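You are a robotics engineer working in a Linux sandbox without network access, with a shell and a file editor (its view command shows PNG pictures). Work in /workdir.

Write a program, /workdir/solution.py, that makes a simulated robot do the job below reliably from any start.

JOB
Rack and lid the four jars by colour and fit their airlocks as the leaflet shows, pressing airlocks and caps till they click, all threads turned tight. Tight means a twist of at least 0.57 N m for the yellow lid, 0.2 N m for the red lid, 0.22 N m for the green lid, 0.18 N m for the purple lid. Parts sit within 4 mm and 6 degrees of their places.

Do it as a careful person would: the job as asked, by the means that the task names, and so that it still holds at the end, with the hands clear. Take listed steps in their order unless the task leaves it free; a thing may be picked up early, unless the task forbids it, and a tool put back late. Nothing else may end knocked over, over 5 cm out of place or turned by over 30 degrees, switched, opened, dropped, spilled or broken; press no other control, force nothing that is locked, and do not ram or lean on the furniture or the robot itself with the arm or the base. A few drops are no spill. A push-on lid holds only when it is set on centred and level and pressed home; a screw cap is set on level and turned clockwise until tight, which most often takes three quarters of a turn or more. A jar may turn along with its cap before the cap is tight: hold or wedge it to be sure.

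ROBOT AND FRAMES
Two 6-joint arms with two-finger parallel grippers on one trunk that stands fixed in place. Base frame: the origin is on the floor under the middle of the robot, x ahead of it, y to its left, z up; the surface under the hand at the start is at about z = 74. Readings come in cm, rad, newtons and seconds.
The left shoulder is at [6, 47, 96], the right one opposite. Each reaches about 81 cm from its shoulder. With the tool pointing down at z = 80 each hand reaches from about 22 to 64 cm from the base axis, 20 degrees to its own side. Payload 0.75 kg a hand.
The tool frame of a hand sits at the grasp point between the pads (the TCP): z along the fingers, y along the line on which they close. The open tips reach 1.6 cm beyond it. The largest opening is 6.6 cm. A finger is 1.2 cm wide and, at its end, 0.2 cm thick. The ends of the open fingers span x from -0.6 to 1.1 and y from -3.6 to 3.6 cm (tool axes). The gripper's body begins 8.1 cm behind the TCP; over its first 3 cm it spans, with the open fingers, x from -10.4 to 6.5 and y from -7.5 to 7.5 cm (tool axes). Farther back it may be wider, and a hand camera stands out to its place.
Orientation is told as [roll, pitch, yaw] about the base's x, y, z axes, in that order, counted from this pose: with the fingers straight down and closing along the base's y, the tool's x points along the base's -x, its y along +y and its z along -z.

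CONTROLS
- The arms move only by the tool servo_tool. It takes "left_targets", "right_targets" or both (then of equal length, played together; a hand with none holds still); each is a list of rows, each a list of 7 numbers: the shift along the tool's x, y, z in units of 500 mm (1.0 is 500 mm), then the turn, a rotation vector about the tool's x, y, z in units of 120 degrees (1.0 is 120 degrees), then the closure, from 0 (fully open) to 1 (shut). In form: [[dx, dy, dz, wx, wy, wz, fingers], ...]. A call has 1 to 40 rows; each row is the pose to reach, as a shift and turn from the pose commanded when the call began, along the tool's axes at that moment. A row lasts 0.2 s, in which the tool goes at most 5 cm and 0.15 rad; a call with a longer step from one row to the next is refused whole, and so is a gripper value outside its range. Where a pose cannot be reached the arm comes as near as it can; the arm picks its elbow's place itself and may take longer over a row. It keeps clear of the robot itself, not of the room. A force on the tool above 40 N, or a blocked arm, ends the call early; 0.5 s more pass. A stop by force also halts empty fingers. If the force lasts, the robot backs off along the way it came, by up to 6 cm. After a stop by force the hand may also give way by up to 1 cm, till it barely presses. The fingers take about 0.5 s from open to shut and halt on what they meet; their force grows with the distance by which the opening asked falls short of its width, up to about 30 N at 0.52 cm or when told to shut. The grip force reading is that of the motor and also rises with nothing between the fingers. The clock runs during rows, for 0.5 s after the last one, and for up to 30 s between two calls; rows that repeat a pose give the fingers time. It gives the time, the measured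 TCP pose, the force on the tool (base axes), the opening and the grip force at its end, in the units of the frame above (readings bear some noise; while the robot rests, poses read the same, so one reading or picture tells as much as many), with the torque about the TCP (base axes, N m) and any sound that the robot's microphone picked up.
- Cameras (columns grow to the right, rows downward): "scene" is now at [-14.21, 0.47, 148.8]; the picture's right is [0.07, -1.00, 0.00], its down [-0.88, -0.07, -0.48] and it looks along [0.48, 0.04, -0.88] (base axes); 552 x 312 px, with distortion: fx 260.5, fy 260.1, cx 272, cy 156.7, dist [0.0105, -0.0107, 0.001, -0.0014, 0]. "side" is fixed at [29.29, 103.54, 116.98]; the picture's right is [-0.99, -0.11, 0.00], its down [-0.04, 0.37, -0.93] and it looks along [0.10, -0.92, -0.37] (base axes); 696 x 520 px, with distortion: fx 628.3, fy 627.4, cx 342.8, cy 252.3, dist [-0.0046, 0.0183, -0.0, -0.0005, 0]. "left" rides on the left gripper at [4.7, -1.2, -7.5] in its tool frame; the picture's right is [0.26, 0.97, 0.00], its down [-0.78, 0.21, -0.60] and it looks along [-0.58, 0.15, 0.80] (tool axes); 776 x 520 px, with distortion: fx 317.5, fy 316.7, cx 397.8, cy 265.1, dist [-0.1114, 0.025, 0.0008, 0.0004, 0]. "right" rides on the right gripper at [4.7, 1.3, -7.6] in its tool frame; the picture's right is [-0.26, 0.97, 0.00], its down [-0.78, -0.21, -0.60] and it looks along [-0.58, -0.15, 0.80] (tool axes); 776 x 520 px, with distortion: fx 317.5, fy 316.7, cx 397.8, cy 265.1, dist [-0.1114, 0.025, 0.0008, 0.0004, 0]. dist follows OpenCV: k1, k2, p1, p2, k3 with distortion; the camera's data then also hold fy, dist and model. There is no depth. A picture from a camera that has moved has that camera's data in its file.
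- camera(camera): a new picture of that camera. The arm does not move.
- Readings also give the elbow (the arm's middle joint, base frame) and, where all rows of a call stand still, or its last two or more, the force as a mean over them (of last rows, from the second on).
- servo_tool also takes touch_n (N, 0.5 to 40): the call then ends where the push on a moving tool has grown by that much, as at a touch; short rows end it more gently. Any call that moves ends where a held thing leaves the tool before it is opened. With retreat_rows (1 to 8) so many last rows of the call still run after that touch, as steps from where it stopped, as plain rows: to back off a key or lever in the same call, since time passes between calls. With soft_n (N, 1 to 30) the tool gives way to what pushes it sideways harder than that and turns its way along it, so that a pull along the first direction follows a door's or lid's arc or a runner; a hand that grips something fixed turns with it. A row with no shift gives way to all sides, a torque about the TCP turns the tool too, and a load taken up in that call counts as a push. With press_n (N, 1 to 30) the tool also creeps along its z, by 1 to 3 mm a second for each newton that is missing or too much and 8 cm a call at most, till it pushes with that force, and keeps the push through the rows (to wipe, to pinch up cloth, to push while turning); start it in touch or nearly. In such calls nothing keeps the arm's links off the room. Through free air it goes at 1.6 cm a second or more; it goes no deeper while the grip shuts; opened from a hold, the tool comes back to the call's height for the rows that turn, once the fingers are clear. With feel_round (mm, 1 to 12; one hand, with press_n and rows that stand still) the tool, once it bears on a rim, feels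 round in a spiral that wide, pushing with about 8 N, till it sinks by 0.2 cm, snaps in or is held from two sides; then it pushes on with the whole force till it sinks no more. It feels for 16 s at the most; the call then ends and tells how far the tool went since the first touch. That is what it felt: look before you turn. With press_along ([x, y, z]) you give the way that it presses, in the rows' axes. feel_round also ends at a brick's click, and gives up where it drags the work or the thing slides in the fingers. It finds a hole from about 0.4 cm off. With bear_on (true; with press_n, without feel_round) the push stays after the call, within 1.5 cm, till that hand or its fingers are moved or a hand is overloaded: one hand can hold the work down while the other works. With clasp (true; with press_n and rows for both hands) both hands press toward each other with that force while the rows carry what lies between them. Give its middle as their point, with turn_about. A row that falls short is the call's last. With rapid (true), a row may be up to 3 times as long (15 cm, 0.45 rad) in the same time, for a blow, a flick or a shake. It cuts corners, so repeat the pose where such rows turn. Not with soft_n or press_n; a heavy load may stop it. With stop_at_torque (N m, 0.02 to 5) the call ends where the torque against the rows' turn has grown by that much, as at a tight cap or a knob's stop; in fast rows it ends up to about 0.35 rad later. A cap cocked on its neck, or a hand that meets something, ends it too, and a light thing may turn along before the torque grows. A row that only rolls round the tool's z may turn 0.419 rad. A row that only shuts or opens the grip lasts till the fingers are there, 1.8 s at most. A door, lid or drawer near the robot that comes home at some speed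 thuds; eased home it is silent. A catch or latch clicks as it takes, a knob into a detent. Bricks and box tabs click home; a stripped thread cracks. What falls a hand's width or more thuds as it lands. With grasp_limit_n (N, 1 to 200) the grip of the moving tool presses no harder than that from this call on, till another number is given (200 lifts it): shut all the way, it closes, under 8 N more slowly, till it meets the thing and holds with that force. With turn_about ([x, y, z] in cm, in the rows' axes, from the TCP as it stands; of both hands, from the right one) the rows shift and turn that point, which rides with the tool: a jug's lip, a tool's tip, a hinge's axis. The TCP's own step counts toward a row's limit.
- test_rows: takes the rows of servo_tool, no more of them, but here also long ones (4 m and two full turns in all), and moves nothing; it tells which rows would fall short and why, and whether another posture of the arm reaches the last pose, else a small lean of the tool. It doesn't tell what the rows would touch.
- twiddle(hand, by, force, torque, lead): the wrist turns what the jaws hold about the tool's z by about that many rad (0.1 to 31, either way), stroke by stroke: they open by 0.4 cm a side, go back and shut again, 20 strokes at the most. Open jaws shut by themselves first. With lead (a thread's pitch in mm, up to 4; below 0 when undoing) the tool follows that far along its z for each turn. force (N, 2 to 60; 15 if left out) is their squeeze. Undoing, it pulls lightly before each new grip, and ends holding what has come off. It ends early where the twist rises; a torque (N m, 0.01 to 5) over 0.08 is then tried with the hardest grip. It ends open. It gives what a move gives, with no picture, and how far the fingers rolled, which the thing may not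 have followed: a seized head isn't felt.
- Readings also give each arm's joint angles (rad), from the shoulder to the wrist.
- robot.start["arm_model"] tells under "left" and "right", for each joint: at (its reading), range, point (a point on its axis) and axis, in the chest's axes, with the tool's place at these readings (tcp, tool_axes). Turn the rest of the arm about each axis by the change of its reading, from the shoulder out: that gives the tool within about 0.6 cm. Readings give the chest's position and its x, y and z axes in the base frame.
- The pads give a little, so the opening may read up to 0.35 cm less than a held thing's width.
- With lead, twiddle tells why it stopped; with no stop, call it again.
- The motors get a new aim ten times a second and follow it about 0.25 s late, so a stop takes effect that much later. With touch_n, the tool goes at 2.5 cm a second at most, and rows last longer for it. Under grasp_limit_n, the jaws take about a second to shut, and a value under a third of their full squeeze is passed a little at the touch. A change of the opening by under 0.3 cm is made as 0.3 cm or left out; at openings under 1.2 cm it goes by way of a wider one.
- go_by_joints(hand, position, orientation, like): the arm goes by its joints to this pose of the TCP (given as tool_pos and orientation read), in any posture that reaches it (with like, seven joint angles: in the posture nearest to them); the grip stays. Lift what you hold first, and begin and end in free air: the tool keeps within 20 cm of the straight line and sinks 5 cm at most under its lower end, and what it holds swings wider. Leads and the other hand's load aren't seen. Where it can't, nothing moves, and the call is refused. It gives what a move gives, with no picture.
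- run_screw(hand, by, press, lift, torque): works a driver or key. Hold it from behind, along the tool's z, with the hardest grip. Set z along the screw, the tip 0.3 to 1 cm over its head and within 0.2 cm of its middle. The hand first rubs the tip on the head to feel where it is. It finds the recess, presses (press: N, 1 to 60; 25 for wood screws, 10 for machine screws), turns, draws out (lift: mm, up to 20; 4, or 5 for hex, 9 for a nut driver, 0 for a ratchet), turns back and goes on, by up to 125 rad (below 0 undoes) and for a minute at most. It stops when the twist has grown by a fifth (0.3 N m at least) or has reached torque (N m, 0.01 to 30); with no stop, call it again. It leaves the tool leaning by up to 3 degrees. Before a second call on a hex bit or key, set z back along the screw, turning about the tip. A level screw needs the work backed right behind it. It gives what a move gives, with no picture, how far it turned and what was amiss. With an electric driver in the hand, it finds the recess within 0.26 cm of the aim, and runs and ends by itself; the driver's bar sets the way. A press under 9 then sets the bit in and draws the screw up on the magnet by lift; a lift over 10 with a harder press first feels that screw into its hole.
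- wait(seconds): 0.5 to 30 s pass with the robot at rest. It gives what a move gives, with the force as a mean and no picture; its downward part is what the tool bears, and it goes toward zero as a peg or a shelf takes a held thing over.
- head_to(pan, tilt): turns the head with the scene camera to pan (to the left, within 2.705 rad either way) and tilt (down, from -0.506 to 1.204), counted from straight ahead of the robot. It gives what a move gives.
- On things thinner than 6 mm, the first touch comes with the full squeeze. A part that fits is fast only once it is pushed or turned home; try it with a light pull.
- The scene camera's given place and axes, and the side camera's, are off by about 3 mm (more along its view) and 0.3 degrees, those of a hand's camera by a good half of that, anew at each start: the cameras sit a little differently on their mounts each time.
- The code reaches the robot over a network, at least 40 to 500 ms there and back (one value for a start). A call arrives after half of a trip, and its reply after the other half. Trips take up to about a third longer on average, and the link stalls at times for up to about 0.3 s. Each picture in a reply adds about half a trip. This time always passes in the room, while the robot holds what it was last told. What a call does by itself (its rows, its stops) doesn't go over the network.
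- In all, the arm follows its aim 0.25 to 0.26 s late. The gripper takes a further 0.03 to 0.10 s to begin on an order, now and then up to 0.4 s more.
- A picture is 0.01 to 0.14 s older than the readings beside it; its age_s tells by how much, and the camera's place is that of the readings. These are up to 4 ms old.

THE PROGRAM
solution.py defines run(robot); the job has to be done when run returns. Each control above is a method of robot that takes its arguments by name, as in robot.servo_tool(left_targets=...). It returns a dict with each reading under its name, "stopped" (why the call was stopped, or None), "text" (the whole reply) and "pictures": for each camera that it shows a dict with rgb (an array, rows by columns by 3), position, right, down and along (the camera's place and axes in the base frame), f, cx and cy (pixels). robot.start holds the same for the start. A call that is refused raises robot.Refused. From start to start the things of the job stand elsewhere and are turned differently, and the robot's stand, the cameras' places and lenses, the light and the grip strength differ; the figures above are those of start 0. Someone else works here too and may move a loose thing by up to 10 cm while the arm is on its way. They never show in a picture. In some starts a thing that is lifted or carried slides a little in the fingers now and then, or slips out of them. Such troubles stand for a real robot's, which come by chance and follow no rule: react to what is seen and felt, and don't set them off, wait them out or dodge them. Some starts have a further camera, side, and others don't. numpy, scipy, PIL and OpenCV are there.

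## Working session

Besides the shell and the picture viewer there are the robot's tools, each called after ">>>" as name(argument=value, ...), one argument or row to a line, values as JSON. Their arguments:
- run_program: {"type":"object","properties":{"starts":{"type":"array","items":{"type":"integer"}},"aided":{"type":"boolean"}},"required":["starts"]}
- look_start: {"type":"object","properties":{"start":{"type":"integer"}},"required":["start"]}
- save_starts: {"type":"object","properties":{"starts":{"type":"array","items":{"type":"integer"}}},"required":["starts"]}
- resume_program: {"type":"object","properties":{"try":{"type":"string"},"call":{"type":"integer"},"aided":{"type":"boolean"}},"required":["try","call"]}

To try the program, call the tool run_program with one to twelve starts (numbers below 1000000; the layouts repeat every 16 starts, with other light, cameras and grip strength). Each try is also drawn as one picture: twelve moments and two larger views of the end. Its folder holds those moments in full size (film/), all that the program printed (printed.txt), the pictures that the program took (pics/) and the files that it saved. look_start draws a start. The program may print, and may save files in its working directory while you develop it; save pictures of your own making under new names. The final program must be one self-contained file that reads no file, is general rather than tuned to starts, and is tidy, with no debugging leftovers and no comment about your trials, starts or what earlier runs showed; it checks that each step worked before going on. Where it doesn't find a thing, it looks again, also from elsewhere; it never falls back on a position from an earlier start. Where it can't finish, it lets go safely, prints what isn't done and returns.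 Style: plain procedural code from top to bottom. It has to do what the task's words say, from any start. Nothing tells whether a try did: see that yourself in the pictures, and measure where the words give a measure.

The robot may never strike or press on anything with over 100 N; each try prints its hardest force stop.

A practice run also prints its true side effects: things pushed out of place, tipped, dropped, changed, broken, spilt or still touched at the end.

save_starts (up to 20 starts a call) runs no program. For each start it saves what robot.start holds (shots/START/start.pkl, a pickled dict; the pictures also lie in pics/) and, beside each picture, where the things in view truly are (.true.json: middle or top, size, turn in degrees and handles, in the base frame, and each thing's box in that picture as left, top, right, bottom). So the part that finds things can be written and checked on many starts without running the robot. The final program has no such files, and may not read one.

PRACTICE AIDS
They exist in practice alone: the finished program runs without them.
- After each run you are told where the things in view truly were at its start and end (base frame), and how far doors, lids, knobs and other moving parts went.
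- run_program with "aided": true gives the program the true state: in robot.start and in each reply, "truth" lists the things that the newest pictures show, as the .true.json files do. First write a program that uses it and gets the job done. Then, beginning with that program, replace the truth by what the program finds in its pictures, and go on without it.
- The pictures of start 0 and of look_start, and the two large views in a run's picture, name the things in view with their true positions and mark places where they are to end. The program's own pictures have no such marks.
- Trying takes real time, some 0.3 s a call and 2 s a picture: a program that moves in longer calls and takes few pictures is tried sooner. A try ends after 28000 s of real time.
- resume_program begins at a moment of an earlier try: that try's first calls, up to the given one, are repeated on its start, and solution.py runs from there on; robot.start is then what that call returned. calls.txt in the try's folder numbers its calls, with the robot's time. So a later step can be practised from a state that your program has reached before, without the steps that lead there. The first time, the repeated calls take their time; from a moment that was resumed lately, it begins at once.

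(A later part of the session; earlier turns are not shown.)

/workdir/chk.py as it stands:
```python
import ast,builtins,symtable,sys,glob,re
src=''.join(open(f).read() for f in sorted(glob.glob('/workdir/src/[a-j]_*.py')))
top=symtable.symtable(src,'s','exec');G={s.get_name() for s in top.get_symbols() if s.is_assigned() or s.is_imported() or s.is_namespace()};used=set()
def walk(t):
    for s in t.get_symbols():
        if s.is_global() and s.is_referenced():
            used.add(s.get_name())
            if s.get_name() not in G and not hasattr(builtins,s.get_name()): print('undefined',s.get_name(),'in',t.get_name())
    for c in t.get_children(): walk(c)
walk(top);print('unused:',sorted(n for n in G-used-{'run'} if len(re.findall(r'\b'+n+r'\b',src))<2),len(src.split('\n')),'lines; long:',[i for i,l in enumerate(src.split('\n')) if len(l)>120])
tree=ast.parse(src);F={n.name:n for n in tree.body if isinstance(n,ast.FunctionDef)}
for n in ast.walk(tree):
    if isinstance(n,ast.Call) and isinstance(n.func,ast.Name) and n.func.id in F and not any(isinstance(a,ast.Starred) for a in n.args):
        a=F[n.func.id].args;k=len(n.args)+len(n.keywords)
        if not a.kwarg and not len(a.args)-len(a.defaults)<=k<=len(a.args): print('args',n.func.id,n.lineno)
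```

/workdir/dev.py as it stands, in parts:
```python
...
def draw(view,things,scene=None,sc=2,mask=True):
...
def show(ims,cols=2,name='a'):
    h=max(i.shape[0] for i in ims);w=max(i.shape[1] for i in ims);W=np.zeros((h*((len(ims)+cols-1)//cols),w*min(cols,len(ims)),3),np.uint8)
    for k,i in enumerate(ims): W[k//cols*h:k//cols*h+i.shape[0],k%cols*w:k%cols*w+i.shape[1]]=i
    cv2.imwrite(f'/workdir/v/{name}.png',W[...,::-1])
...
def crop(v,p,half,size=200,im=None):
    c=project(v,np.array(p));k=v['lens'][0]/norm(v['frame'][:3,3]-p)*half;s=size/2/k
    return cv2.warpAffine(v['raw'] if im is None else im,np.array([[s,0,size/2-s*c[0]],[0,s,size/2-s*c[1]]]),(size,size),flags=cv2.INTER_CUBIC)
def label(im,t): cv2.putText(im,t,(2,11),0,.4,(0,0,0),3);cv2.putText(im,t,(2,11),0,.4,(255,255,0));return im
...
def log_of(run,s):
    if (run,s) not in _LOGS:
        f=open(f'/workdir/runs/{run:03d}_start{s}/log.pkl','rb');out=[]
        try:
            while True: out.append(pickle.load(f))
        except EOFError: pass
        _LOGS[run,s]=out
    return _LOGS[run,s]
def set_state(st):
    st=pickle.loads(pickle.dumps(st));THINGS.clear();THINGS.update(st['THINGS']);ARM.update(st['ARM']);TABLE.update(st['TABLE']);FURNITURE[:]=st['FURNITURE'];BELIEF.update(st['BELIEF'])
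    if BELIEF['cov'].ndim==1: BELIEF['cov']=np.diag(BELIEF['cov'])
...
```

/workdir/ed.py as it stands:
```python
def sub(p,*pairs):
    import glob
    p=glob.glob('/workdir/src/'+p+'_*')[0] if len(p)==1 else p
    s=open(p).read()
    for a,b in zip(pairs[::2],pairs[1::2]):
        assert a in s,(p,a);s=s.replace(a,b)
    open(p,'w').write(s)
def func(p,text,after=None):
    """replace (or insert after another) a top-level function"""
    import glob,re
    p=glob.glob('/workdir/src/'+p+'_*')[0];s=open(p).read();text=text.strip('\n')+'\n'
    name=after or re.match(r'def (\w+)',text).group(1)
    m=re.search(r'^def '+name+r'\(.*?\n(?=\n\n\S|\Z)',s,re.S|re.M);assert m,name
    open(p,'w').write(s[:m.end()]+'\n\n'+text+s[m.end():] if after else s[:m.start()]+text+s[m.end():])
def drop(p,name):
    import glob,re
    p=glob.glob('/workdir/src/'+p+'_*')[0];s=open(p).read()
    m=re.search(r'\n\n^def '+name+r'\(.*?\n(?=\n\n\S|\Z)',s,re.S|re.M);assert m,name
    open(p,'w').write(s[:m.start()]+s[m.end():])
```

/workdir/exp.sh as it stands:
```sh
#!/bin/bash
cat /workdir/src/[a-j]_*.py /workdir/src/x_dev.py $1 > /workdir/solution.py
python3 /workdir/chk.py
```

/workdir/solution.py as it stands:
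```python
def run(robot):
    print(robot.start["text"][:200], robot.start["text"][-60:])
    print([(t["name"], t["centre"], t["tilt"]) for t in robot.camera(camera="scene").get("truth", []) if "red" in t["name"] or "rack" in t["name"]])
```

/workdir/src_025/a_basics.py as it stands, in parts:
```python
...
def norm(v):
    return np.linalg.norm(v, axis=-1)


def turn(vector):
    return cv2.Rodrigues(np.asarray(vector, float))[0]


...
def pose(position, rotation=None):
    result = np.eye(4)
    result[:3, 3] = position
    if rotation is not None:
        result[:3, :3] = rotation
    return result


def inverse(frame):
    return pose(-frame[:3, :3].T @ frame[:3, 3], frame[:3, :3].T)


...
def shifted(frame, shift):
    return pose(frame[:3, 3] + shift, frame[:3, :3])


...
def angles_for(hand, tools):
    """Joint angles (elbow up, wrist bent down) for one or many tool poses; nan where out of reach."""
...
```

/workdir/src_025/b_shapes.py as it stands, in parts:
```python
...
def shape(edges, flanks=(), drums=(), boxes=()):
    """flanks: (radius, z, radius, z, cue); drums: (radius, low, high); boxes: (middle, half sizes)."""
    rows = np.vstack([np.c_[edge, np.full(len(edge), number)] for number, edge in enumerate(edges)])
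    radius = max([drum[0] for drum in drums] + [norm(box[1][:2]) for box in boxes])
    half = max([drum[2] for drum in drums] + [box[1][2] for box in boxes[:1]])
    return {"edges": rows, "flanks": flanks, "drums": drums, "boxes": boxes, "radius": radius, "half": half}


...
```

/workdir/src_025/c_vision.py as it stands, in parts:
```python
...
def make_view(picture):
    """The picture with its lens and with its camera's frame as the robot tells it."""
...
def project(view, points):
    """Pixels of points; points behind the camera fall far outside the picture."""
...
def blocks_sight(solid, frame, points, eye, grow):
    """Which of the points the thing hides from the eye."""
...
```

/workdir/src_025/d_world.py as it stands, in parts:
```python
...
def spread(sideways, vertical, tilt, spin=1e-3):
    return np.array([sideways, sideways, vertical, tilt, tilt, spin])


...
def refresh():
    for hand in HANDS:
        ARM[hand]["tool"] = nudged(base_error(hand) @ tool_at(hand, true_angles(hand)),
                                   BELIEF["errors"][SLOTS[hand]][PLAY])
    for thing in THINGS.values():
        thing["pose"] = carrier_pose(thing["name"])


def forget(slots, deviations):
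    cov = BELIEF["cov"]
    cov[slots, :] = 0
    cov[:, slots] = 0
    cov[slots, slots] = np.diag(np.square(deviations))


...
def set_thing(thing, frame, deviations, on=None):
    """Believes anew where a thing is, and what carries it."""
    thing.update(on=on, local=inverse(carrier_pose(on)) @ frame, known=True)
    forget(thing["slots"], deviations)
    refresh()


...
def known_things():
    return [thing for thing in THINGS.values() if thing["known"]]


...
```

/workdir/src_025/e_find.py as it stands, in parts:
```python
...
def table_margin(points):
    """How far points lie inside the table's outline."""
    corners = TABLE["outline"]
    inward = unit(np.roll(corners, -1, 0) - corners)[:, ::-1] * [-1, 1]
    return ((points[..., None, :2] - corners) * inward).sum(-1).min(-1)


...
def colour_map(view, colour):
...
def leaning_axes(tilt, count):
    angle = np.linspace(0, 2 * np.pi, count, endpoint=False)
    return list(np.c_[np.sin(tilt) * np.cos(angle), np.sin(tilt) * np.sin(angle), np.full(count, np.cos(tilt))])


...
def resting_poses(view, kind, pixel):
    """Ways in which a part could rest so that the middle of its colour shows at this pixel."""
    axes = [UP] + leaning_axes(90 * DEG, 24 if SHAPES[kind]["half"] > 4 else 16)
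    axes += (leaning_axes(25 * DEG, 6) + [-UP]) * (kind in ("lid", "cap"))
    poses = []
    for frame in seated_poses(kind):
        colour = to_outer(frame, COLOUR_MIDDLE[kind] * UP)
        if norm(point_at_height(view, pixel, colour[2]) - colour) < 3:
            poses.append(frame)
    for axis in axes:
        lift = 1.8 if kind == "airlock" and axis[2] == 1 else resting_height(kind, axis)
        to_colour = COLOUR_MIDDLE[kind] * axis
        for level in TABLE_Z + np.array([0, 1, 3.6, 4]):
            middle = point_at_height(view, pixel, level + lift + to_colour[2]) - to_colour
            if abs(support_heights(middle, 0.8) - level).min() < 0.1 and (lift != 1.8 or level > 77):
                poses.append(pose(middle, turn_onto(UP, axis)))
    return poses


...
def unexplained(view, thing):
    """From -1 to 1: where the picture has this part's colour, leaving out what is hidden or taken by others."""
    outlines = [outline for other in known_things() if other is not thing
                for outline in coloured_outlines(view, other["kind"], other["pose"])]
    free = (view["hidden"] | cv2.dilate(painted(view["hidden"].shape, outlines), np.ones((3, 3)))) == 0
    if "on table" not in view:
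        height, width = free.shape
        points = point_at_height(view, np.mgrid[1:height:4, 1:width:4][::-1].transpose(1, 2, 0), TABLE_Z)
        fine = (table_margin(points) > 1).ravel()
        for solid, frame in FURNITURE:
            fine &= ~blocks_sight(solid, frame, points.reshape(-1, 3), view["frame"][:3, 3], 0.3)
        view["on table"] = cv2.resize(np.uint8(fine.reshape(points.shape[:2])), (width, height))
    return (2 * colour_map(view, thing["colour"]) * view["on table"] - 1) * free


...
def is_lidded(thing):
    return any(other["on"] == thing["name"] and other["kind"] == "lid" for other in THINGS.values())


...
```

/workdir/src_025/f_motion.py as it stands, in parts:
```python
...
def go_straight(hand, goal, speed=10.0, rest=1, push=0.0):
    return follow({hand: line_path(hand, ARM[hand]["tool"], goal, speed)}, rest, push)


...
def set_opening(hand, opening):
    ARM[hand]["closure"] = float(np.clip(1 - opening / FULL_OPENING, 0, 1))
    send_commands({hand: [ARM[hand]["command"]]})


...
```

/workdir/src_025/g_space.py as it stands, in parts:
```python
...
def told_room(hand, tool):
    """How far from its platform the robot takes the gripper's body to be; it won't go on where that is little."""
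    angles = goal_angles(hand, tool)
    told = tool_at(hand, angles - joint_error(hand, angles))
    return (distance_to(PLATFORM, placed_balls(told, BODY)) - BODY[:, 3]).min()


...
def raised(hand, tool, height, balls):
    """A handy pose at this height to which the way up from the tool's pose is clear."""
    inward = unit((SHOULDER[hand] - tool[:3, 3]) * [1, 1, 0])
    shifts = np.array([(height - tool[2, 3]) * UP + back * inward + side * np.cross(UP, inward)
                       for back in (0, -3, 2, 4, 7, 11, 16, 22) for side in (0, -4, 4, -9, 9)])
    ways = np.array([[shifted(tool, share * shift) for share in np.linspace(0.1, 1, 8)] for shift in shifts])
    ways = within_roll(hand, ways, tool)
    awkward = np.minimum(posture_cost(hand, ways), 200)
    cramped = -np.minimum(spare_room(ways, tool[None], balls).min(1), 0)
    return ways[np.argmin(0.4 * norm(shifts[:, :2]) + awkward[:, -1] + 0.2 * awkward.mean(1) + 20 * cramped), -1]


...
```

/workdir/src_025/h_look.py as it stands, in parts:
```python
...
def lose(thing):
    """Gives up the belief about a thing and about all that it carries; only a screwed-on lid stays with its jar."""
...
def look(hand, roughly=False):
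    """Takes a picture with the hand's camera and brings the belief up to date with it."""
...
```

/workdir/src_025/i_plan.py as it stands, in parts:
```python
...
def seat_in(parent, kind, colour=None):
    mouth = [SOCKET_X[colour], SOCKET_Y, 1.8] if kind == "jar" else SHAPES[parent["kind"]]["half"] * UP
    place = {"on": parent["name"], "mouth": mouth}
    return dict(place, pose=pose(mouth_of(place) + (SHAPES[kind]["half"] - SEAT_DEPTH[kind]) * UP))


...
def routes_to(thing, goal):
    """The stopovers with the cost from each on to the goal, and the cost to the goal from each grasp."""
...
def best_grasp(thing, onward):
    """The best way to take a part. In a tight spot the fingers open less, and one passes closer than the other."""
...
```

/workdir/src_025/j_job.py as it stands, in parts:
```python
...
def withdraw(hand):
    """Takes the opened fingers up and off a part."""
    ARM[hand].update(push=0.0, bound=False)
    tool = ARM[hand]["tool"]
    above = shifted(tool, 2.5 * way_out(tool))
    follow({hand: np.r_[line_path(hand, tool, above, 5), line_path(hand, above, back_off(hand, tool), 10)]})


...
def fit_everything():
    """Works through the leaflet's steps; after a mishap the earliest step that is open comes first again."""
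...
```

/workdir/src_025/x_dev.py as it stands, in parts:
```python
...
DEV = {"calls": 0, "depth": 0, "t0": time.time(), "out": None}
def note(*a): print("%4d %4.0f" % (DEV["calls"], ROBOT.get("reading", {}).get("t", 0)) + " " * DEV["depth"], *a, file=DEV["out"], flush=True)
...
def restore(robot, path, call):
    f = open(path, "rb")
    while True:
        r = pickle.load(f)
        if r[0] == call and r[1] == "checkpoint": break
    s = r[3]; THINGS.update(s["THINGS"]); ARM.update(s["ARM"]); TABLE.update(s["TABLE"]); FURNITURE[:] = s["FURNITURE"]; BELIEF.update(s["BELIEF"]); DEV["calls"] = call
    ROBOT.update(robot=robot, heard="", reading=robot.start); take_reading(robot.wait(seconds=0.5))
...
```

```bash
cd /workdir; export OMP_NUM_THREADS=1; PYTHONPATH=/workdir python3 - <<'E'
from ed import *
sub('g', '''    """A handy pose at this height to which the way up from the tool's pose is clear."""''',
 '''    """A handy pose at this height to which the way up is clear; a load is kept away from the table's edge."""''',
 '''    return ways[np.argmin(0.4 * norm(shifts[:, :2]) + awkward[:, -1] + 0.2 * awkward.mean(1) + 20 * cramped), -1]
''', '''    cost = 0.4 * norm(shifts[:, :2]) + awkward[:, -1] + 0.2 * awkward.mean(1) + 20 * cramped
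    if hand in map(hand_holding, known_things()):
        cost += 4 * np.maximum(min(table_margin(tool[:3, 3]), 8) - table_margin(tool[:3, 3] + shifts), 0)
    return ways[np.argmin(cost), -1]
''')
E
python3 t75.py
```

```text
412 l x34 m11 z105 c2.5 s52 | l x33 m10 z102 c2.5 s55 | r x33 m10 z102 c2.5 s56 | r x34 m11 z102 c2.1 s51
413 l x33 m10 z102 c2.2 s51 | l x32 m9 z102 c2.5 s53 | r x32 m9 z102 c2.0 s56 | r x33 m10 z102 c2.2 s52
414 l x33 m10 z102 c2.2 s51 | l x32 m9 z102 c2.5 s56 | r x32 m9 z102 c2.3 s54 | r x33 m10 z105 c2.5 s52
415 l x33 m10 z102 c2.5 s51 | l x33 m10 z102 c2.3 s51 | l x32 m9 z102 c2.5 s55 | r x31 m8 z102 c2.5 s53
416 l x33 m13 z102 c2.4 s51 | l x33 m13 z102 c2.2 s51 | l x32 m12 z102 c2.3 s53 | r x29 m10 z102 c2.5 s54
418 l x33 m10 z102 c2.2 s51 | l x33 m10 z102 c2.2 s52 | l x32 m9 z102 c2.4 s56 | r x32 m9 z102 c2.5 s54
419 l x33 m10 z102 c2.2 s51 | l x31 m9 z102 c2.4 s53 | r x32 m9 z105 c2.3 s58 | r x32 m10 z102 c2.2 s51
421 l x33 m11 z102 c2.5 s51 | l x33 m11 z102 c2.4 s51 | l x33 m11 z102 c2.2 s51 | l x33 m11 z102 c1.8 s53
422 l x33 m10 z102 c2.2 s52 | l x32 m9 z102 c2.3 s56 | r x32 m9 z102 c2.5 s54 | r x33 m10 z102 c2.0 s51
424 l x32 m10 z102 c2.4 s51 | l x32 m10 z102 c2.1 s51 | l x31 m9 z102 c2.5 s53 | r x31 m8 z102 c2.5 s55
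425 l x33 m11 z102 c2.3 s51 | l x33 m11 z102 c2.2 s51 | l x32 m10 z102 c2.5 s56 | r x32 m10 z102 c2.5 s54
426 l x32 m11 z102 c2.3 s51 | l x33 m11 z102 c2.3 s51 | l x32 m10 z102 c2.5 s56 | r x32 m11 z102 c2.5 s54
401 l x33 m10 z102 c2.1 s51 | l x32 m9 z102 c2.3 s53 | r x32 m9 z102 c2.1 s56 | r x33 m10 z102 c2.2 s52
404 l x33 m9 z102 c2.2 s51 | l x32 m9 z102 c2.5 s54 | r x32 m9 z102 c2.4 s56 | r x33 m10 z102 c2.2 s51
407 l x33 m10 z102 c2.1 s51 | l x32 m9 z102 c2.3 s54 | r x32 m9 z102 c2.2 s56 | r x33 m10 z102 c2.1 s51
411 l x33 m10 z102 c2.3 s51 | l x33 m11 z102 c2.2 s51 | l x32 m10 z102 c2.5 s56 | r x31 m9 z102 c2.5 s53
```

```bash
cd /workdir; export OMP_NUM_THREADS=1; PYTHONPATH=/workdir python3 - <<'E'
from ed import *
sub('e', '''    axes += (leaning_axes(25 * DEG, 6) + [-UP]) * (kind in ("lid", "cap"))
''','''    axes += (leaning_axes(25 * DEG, 6) + [-UP]) * (kind in ("lid", "cap"))
    axes += (leaning_axes(30 * DEG, 8) + leaning_axes(60 * DEG, 16)) * (kind == "lidded jar")
''')
E
cat > t76.py <<'E'
exec(open("dev.py").read())
import os,types
L=log_of(24,422);set_state([r for r in L if r[1]=='checkpoint' and r[2]=='screw_tight'][1][3])
for h in HANDS: forget(SLOTS[h],ARM_SPREAD);BELIEF['errors'][SLOTS[h]]=0;ARM[h]['opening']=6.6
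set_thing(THINGS['rack'],pose([32,-1.9,75.8],turn(-90*DEG*UP)),spread(.1,.02,.001,.005))
def load(f):
    p=json.load(open(f[:-3]+'json'));p['rgb']=cv2.imread(f)[...,::-1];return p
fs=sorted(glob.glob('runs/025_start502/pics/*_left.png'),key=lambda f:int(os.path.basename(f).split('_')[0]))
ims=[];jar,lid=THINGS['red jar'],THINGS['red lid']
for f in fs:
    n=int(os.path.basename(f).split('_')[0])
    if n not in (369,425,428) and not 441<=n<=480: continue
    p=load(f);ARM['left']['angles']=angles_for('left',make_view(p)['frame']@inverse(ARM['left']['mount']));refresh()
    ROBOT['robot']=types.SimpleNamespace(camera=lambda camera:{'pictures':{camera:p}})
    if n>440:
        set_thing(jar,pose([32.6,2.6,80.5]),spread(.1,.1,.01));set_thing(lid,jar['pose']@pose(LID_HEIGHT*UP),spread(.02,.04,.005),'red jar');lid.update(fitted=True,screwed=True);lose(jar)
    t0=time.time();v=look('left',n<430);v['raw']=p['rgb']
    print(n,'rack %.2f'%THINGS['rack']['match'],jar['known'],lid['known'],jar['pose'][:3,3],jar['pose'][:3,2],'%.2f'%jar['match'],'%.1fs'%(time.time()-t0),end=' ')
    if n>440:
        ims.append(label(cv2.resize(draw(v,known_things(),sc=1),None,fx=.45,fy=.45,interpolation=cv2.INTER_AREA)[::-1,::-1].copy(),str(n)))
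        if jar['known']:
            goal=seat_in(THINGS['rack'],'jar','red');pl,on=routes_to(jar,goal);g=best_grasp(jar,on);print(g['hand'],g['cost'],g['index'],told_room(g['hand'],jar['pose']@g['hold']),end='')
    print()
show(ims[:12],4)
E
python3 t76.py
```

```text
369 rack 0.63 True True [32.79  2.45 80.5 ] [0. 0. 1.] 0.64 0.3s 
425 rack 0.68 True True [32.77  2.46 80.5 ] [0. 0. 1.] 0.00 0.2s 
428 rack 0.86 True True [32.81  2.46 80.5 ] [-0.  0.  1.] 0.00 0.2s 
441 rack 0.73 False False [32.6  2.6 80.5] [0. 0. 1.] 0.00 0.4s 
443 rack 0.62 True True [23.06  3.92 80.99] [-0.66  0.05  0.75] 0.00 0.3s left 13.810953861720517 (np.int64(0), np.int64(1), np.int64(5)) 6.440192087840213
445 rack 0.74 True True [22.67  2.69 76.91] [ 0.79 -0.06 -0.61] 0.77 0.3s left 30.0311421866823 (np.int64(0), np.int64(1), np.int64(1)) 1.4684084138797995
447 rack 0.50 True True [23.06  3.93 81.15] [-0.69  0.05  0.73] 0.00 0.3s left 13.894635797711246 (np.int64(0), np.int64(1), np.int64(5)) 6.460684494928142
449 rack 0.75 False False [32.6  2.6 80.5] [0. 0. 1.] 0.00 0.1s 
454 rack 0.74 False False [32.6  2.6 80.5] [0. 0. 1.] 0.00 0.4s 
456 rack 0.62 True True [23.08  3.95 80.96] [-0.66  0.04  0.75] 0.00 0.3s left 13.70899554036357 (np.int64(0), np.int64(1), np.int64(5)) 6.419655235416197
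458 rack 0.74 False False [32.6  2.6 80.5] [0. 0. 1.] 0.00 0.1s 
464 rack 0.79 False False [32.6  2.6 80.5] [0. 0. 1.] 0.00 0.1s 
466 rack 0.73 False False [32.6  2.6 80.5] [0. 0. 1.] 0.00 0.2s 
473 rack 0.65 False False [32.6  2.6 80.5] [0. 0. 1.] 0.00 0.1s 
475 rack 0.61 False False [32.6  2.6 80.5] [0. 0. 1.] 0.00 0.1s 
```

View /workdir/v/a.png

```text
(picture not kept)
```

```bash
cd /workdir; export OMP_NUM_THREADS=1; PYTHONPATH=/workdir python3 - <<'E'
from ed import *
sub('e', '''    if "on table" not in view:
''','''    if "margin" not in view:
''','''        fine = (table_margin(points) > 1).ravel()
        for solid, frame in FURNITURE:
            fine &= ~blocks_sight(solid, frame, points.reshape(-1, 3), view["frame"][:3, 3], 0.3)
        view["on table"] = cv2.resize(np.uint8(fine.reshape(points.shape[:2])), (width, height))
    return (2 * colour_map(view, thing["colour"]) * view["on table"] - 1) * free
''','''        margin = table_margin(points).ravel()
        for solid, frame in FURNITURE:
            margin[blocks_sight(solid, frame, points.reshape(-1, 3), view["frame"][:3, 3], 0.3)] = -np.inf
        view["margin"] = cv2.resize(margin.reshape(points.shape[:2]), (width, height), interpolation=cv2.INTER_NEAREST)
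    over_table = view["margin"] > (-25 if is_lidded(thing) else 1)
    return (2 * colour_map(view, thing["colour"]) * over_table - 1) * free
''')
E
grep -n "on table" src/*.py; python3 t76.py
```

```text
369 rack 0.63 True True [32.79  2.45 80.5 ] [0. 0. 1.] 0.64 0.3s 
425 rack 0.68 True True [32.77  2.46 80.5 ] [0. 0. 1.] 0.00 0.2s 
428 rack 0.86 True True [32.81  2.46 80.5 ] [-0.  0.  1.] 0.00 0.3s 
441 rack 0.73 True True [23.04  4.13 80.97] [-0.67  0.02  0.74] 0.76 0.4s left 13.697827325867685 (np.int64(0), np.int64(1), np.int64(5)) 6.348038207618682
443 rack 0.62 True True [23.09  3.96 81.01] [-0.67  0.04  0.74] 0.00 0.3s left 13.726857205557495 (np.int64(0), np.int64(1), np.int64(5)) 6.4367114224232544
445 rack 0.74 True True [23.04  3.99 80.75] [-0.67  0.02  0.75] 0.83 0.3s left 13.710947939506454 (np.int64(0), np.int64(1), np.int64(5)) 6.2414580788903855
447 rack 0.50 True True [23.06  3.94 81.15] [-0.69  0.05  0.73] 0.00 0.3s left 13.885759270496344 (np.int64(0), np.int64(1), np.int64(5)) 6.461824010269137
449 rack 0.75 True True [22.97  4.11 81.14] [-0.66  0.01  0.75] 0.80 0.6s left 13.753582195977899 (np.int64(0), np.int64(1), np.int64(5)) 6.667219217201758
454 rack 0.74 True True [23.03  4.09 80.95] [-0.67  0.02  0.74] 0.76 0.4s left 13.71223210793226 (np.int64(0), np.int64(1), np.int64(5)) 6.40162720217057
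456 rack 0.62 True True [23.09  3.97 80.98] [-0.67  0.04  0.74] 0.00 0.3s left 13.686425699349689 (np.int64(0), np.int64(1), np.int64(5)) 6.416924717354615
458 rack 0.74 True True [22.92  4.   80.91] [-0.67  0.01  0.74] 0.84 0.6s left 14.163579653831 (np.int64(0), np.int64(1), np.int64(5)) 6.399018352547554
464 rack 0.79 True True [22.89  3.95 80.92] [-0.66  0.02  0.75] 0.78 0.6s left 14.302826904126496 (np.int64(0), np.int64(1), np.int64(5)) 6.476162574791868
466 rack 0.73 True True [22.9   4.1  80.86] [-0.66  0.01  0.75] 0.86 0.3s left 14.249286279813802 (np.int64(0), np.int64(1), np.int64(5)) 6.302744611861396
473 rack 0.65 False False [32.6  2.6 80.5] [0. 0. 1.] 0.86 0.1s 
475 rack 0.61 False False [32.6  2.6 80.5] [0. 0. 1.] 0.86 0.2s 
```

```bash
cd /workdir; cat > e.py <<'E'
#!/usr/bin/env python3
"""last hand picture of each try of a run, and the last film frame"""
import sys,glob,cv2,numpy as np,os
ims=[]
for d in sorted(glob.glob(f'runs/{int(sys.argv[1]):03d}_start*')):
    im=cv2.imread(sorted(glob.glob(d+'/film/*.png'))[-1]);h=cv2.cvtColor(im,cv2.COLOR_BGR2HSV)
    m=cv2.GaussianBlur(np.float32((abs(h[...,0].astype(int)-60)<18)&(h[...,1]>110)&(h[...,2]>50)),(0,0),4);y,x=np.unravel_index(m.argmax(),m.shape)
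    a=cv2.warpAffine(im,np.float32([[3.3,0,200-3.3*x],[0,3.3,125-3.3*y]]),(340,230),flags=cv2.INTER_CUBIC);cv2.putText(a,d.split('start')[1],(2,16),0,.6,(255,0,0),2);ims.append(a)
while len(ims)%4: ims.append(ims[0]*0)
cv2.imwrite('v/a.png',np.vstack([np.hstack(ims[i:i+4]) for i in range(0,len(ims),4)]))
E
chmod +x e.py; ./e.py 25; ./exp.sh
```

```text
unused: [] 2455 lines; long: []
```

View /workdir/v/a.png

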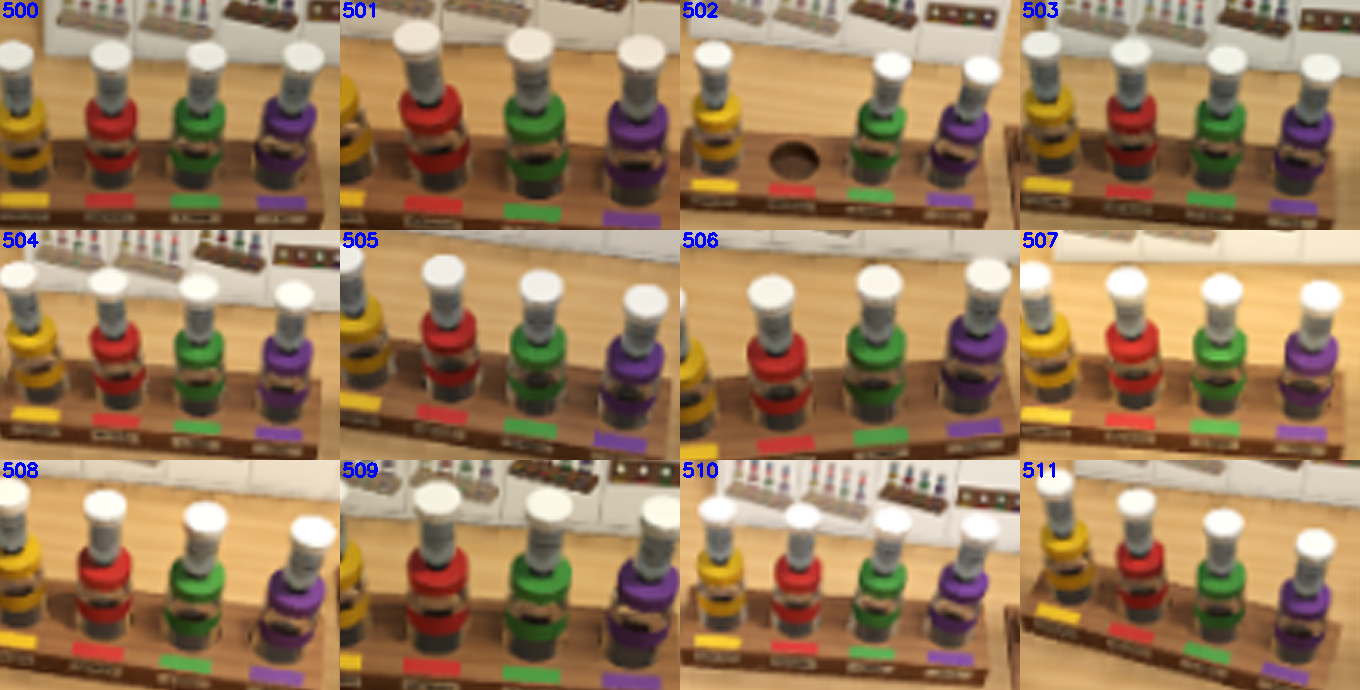

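```bash
cd /workdir; sed -i 's/3\.3/2.7/g; s/200-2.7/215-2.7/' e.py; cat > t77.py <<'E'
exec(open("dev.py").read())
import os
def load(f):
    p=json.load(open(f[:-3]+'json'));p['rgb']=cv2.imread(f)[...,::-1].copy();return p
fs=sorted(glob.glob('runs/025_start510/pics/*.png'),key=lambda f:int(os.path.basename(f).split('_')[0]))
ims=[]
for f in fs[-75:]:
    p=load(f);v=make_view(p);v['raw']=p['rgb'];pt=np.array([33,-15.5,90.5])
    c=project(v,pt)
    if norm(v['frame'][:3,3]-pt)<22 and 60<c[0]<700 and 60<c[1]<460: ims.append(label(crop(v,pt,6,220)[::-1,::-1].copy(),os.path.basename(f)))
ims=ims[::max(1,len(ims)//6)][:6]
for s in (501,506): im=cv2.imread(sorted(glob.glob(f'runs/025_start{s}/film/*.png'))[-1])[...,::-1];ims.append(cv2.resize(im[60:200,170:310] if s==506 else im[40:180,140:280],(220,220),interpolation=cv2.INTER_CUBIC))
show(ims,4)
E
python3 t77.py
```

```text
(no output)
```

View /workdir/v/a.png

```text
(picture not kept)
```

```bash
cd /workdir; cat ex/tip.py; grep -n ">screw_tight" runs/024_start422/out.txt
```

```text
def experiment(robot):
    restore(robot, "/workdir/runs/020_start322/log.pkl", 406)
    for t in THINGS.values(): t["screwed"] = t["tight"]
    lid, jar = THINGS["green lid"], THINGS["green jar"]
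    fix_in(lid, seat_in(jar, "lid"), 1.1); lid["screwed"] = True
    for k in ("airlock", "float", "cap"): STEPS[k] = 0
    fit_everything()
214: 263  541 >screw_tight yellow
243: 319  674 >screw_tight red
275: 377  811 >screw_tight green
308: 440  959 >screw_tight purple
```

```bash
cd /workdir; cat > ex/lean.py <<'E'
def experiment(robot):
    restore(robot, "/workdir/runs/024_start422/log.pkl", 319)
    for k in ("airlock", "float", "cap"): STEPS[k] = 0
    real, done = tighten_with_both_hands, []
    def fake(hand, jar, lid):
        if jar["colour"] in done: return real(hand, jar, lid)
        done.append(jar["colour"])
        go_straight(hand, shifted(ARM[hand]["tool"], 4 * UP), 5)
        dx = {"red": -6.2, "green": 5.2, "purple": 5.6}[jar["colour"]]
        note("moved", go_straight(hand, shifted(ARM[hand]["tool"], [dx, 0, 0]), 4))
        go_straight(hand, shifted(ARM[hand]["tool"], -0.9 * UP), 4)
        set_opening(hand, FULL_OPENING); lose(jar); withdraw(hand); robot.wait(seconds=2); look(hand)
        note("TRUTH", [(t["name"], t["centre"], t["tilt"]) for t in DEV["truth"] if jar["colour"] in t["name"]])
    globals()["tighten_with_both_hands"] = fake
    fit_everything()
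E
./exp.sh ex/lean.py
```

```text
unused: [] 2455 lines; long: []
```

>>> resume_program(
  try="024_start422",
  call=319,
  aided=true,
)

```text
start 422: the program ran to its end; ended at 1556 s after 389 calls; force stops 0; side effects: none; picture: runs/029_start422/film.png
truly, at the start (base frame, cm): jar rack middle [45.9, -2.5, 75.8], turned -89.0 degrees; yellow banded jar middle [53.4, 22.2, 80.5], turned -90.0 degrees; blue float middle [45.7, -26.0, 76.7], turned 67.0 degrees; red banded jar middle [52.8, 40.6, 80.5], turned 173.0 degrees; blue float middle [29.7, -36.4, 75.1], turned -91.0 degrees; green banded jar middle [44.6, 37.8, 80.5], turned -90.0 degrees; blue float middle [36.6, -34.0, 76.7], turned 176.0 degrees; purple banded jar middle [53.4, 30.0, 80.5], turned -90.0 degrees; blue float middle [45.5, -41.5, 76.7], turned -60.0 degrees; yellow lid middle [32.5, 30.5, 75.9], turned -53.0 degrees; clear airlock middle [53.1, -27.3, 79.8], turned -90.0 degrees; white dust cap middle [39.1, -27.3, 75.6], turned -90.0 degrees; red lid middle [44.6, 22.2, 75.9], turned -90.0 degrees; clear airlock middle [53.1, -33.1, 79.8], turned -90.0 degrees; white dust cap middle [31.8, -29.7, 75.6], turned 7.0 degrees; green lid middle [35.8, 22.2, 75.9], turned -90.0 degrees
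truly, at the end (base frame, cm): jar rack middle [31.3, -2.1, 75.8], turned -91.0 degrees; yellow banded jar middle [32.1, 11.4, 80.5], turned -116.0 degrees; blue float middle [45.7, -26.0, 76.7], turned 67.0 degrees; red banded jar middle [31.9, 2.5, 80.5], turned -175.0 degrees; blue float middle [29.7, -36.4, 75.1], turned -91.0 degrees; green banded jar middle [31.8, -6.7, 80.5], turned 91.0 degrees; blue float middle [36.6, -34.0, 76.7], turned 176.0 degrees; purple banded jar middle [31.7, -15.6, 80.5], turned -174.0 degrees; blue float middle [45.5, -41.5, 76.7], turned -60.0 degrees; yellow lid middle [32.1, 11.4, 85.7], turned 24.0 degrees; clear airlock middle [53.1, -27.3, 79.8], turned -90.0 degrees; white dust cap middle [39.1, -27.3, 75.6], turned -90.0 degrees; red lid middle [31.9, 2.5, 85.7], turned 178.0 degrees; clear airlock middle [53.1, -33.1, 79.8], turned -90.0 degrees; white dust cap middle [31.8, -29.7, 75.6], turned 7.0 degrees; green lid middle [31.8, -6.7, 85.7], turned -147.0 degrees
```

```bash
cd /workdir; grep -E "TRUTH|moved|twist_tight|<pick|<enter|END|!!|accept_sight|<lose|Trace" runs/029_start422/out.txt | cut -c1-170
```

```text
 343  744  moved True
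 345  748  <lose red jar(26.56,2.73,83.20) t1 m0.00 s0.00 err(0.41,0.11,0.17) T3 = None
 348  750  <accept_sighting  red jar(23.03,2.57,81.16) t36 m0.92 s0.56 err(-0.03,-0.03,-0.07) T37 red jar(23.00,2.55,81.04) t36 m0.88 s0.90 = None
 348  750  TRUTH [('red banded jar', [22.3, 3.0, 81.2], 37), ('red lid', [19.1, 3.1, 85.4], 37)]
 357  772   <pick red jar(21.04,2.77,84.15) t37 m0.79 s0.42 err(-0.02,-0.02,0.02) T38  = left
 368  793    <enter  = True
 392  850   <twist_tight left 0.20 = True
 409  884   <enter  = True
 439  969  moved True
 441  972  <lose green jar(38.16,-6.79,83.17) t0 m0.00 s0.00 = None
 444  975  <accept_sighting  green jar(49.19,-10.15,76.94) t90 m0.86 s0.59 err(0.04,0.12,0.10) T90 green jar(49.19,-10.15,76.90) t91 m0.85 s0.72 = None
 444  975  TRUTH [('green banded jar', [48.3, -9.9, 76.8], 90), ('green lid', [53.5, -10.0, 76.8], 90)]
 462 1014   <pick green jar(48.97,-10.41,79.89) t90 m0.82 s0.35 err(0.00,0.16,0.06) T91  = right
 489 1074   <pick green jar(43.28,-57.01,80.47) t90 m0.80 s0.44 err(0.26,0.10,0.14) T90  = right
 507 1110   <pick green jar(42.78,-57.06,83.16) t1 m0.57 s0.40 err(0.25,0.07,0.13) T1  = right
 519 1135    <enter  = True
 546 1197   <twist_tight right 0.22 = True
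 560 1225   <enter  = True
 585 1296  moved True
 587 1299  <lose purple jar(38.39,-16.17,83.10) t1 m0.00 s0.00 = None
 590 1302  <accept_sighting  purple jar(49.61,-14.43,76.94) t90 m0.83 s0.59 err(0.09,0.02,0.11) T90 purple jar(49.61,-14.43,76.90) t90 m0.82 s0.74 = None
 590 1302  TRUTH [('purple banded jar', [48.7, -14.3, 76.8], 90)]
 608 1344   <pick purple jar(49.31,-14.62,80.03) t91 m0.87 s0.27 err(0.01,0.00,0.10) T91  = right
 634 1400   <pick purple jar(42.74,-57.07,80.43) t90 m0.87 s0.41 err(0.32,0.04,0.10) T90  = right
 653 1442   <pick purple jar(48.81,-6.17,82.52) t1 m0.76 s0.48 err(0.00,0.08,0.10) T1  = right
 665 1463    <enter  = True
 691 1524   <twist_tight right 0.18 = True
 705 1551   <enter  = True
 708 1556 END ['airlock', 'airlock', 'airlock', 'airlock'] real 2094 cpu 39
```

```bash
cd /workdir; ./exp.sh; cp -r src src_030; cat an.py | head -40; cat t69.py
```

```text
unused: [] 2455 lines; long: []
#!/usr/bin/env python3
"""an.py run [starts]: anomalies, one paragraph a start"""
import sys,re,glob
run=int(sys.argv[1]);S=sys.argv[2:] or sorted((d.split('start')[1] for d in glob.glob(f'/workdir/runs/{run:03d}_start*')),key=int)
for s in S:
    out=[];tw=[];cur=''
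    for l in open(f'/workdir/runs/{run:03d}_start{s}/out.txt'):
        m=re.match(r'\s*(\d+)\s+(\d+)( +)(.*)',l)
        if not m: continue
        c,t,sp,x=m.groups();n=re.search(r'(\w+ \w+)\(',x);n=n.group(1).replace(' ','') if n else ''
        if x.startswith('>enter'): c0=int(c);cur=n
        elif x.startswith('<enter') and (int(c)-c0>14 or 'False' in x): out.append(f'{c0}:enter {cur} {int(c)-c0}c'+' FAIL'*('False' in x))
        elif x.startswith('<twist_felt'): tw.append(float(x.split()[-1]))
        elif x.startswith('<twist_tight'): out.append(f'{c}:tw{len(tw)} {min(tw[-2:] or [0])}-{max(tw or [0])}'+' FAIL'*('True' not in x));tw=[]
        elif x.startswith('<lose'): out.append(f'{c}:lose {n}')
        elif x.startswith('>search'): t0=int(t)
        elif x.startswith('<search') and (int(t)-t0>30): out.append(f'{c}:search {int(t)-t0}s {x.split()[-1]}')
        elif x.startswith('!!') and 'snap' not in x: out.append(f'{c}:!!'+(re.search(r'heard: \w+',x) or re.search(r'at \d+ N|blocked',x) or [x[:40]])[0])
        elif x.startswith('<best_place') and '= ' in x and '@None' in x.split('= ')[1]: out.append(f'{c}:via {n}')
        elif x.startswith('<best_place') and '= inf' in x: out.append(f'{c}:noplace {n}')
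        elif x.startswith('<pick') and x.endswith('None'): out.append(f'{c}:nopick')
        elif x.startswith('<best_grasp') and 'cinf' in x: out.append(f'{c}:nograsp {n}')
        elif re.match(r'<(sits_in|press_home|float_is_in|travel|follow|reach_round|run_down).*False',x) or x.startswith(('>set_aside','shut False','>nudge','>straighten')): out.append(f'{c}:{x.split()[0].strip("<>")} {n}')
        elif x.startswith('END'): out.append(f'{t}s {x[:x.index("]")+1]}')
        elif x.startswith('Traceback'): out.append('CRASH')
    o=[a for a,b in zip(out,['']+out) if a.split(':',1)[-1]!=b.split(':',1)[-1]]
    print(f'== {s}:','; '.join(o[:34]+['...'+o[-1]]*(len(o)>34)))
exec(open("dev.py").read())
run=int(sys.argv[1])
for d in sorted(glob.glob(f'runs/{run:03d}_start*')):
    s=int(d.split('start')[1]);L=log_of(run,s);n=0
    for r in L:
        if r[1]=='servo_tool':
            for h in HANDS:
                m=[l for l in r[3]['text'].split('\n') if l.startswith(h+' hand out of reach')]
                if m and n<3: n+=1;print(s,r[0],h[0],len(r[2][h+'_targets']),read_pose(r[3],h)[:3,3].round(1),read_angles(r[3],h),m[0].split('(')[1][:80])
    _LOGS.clear()
```

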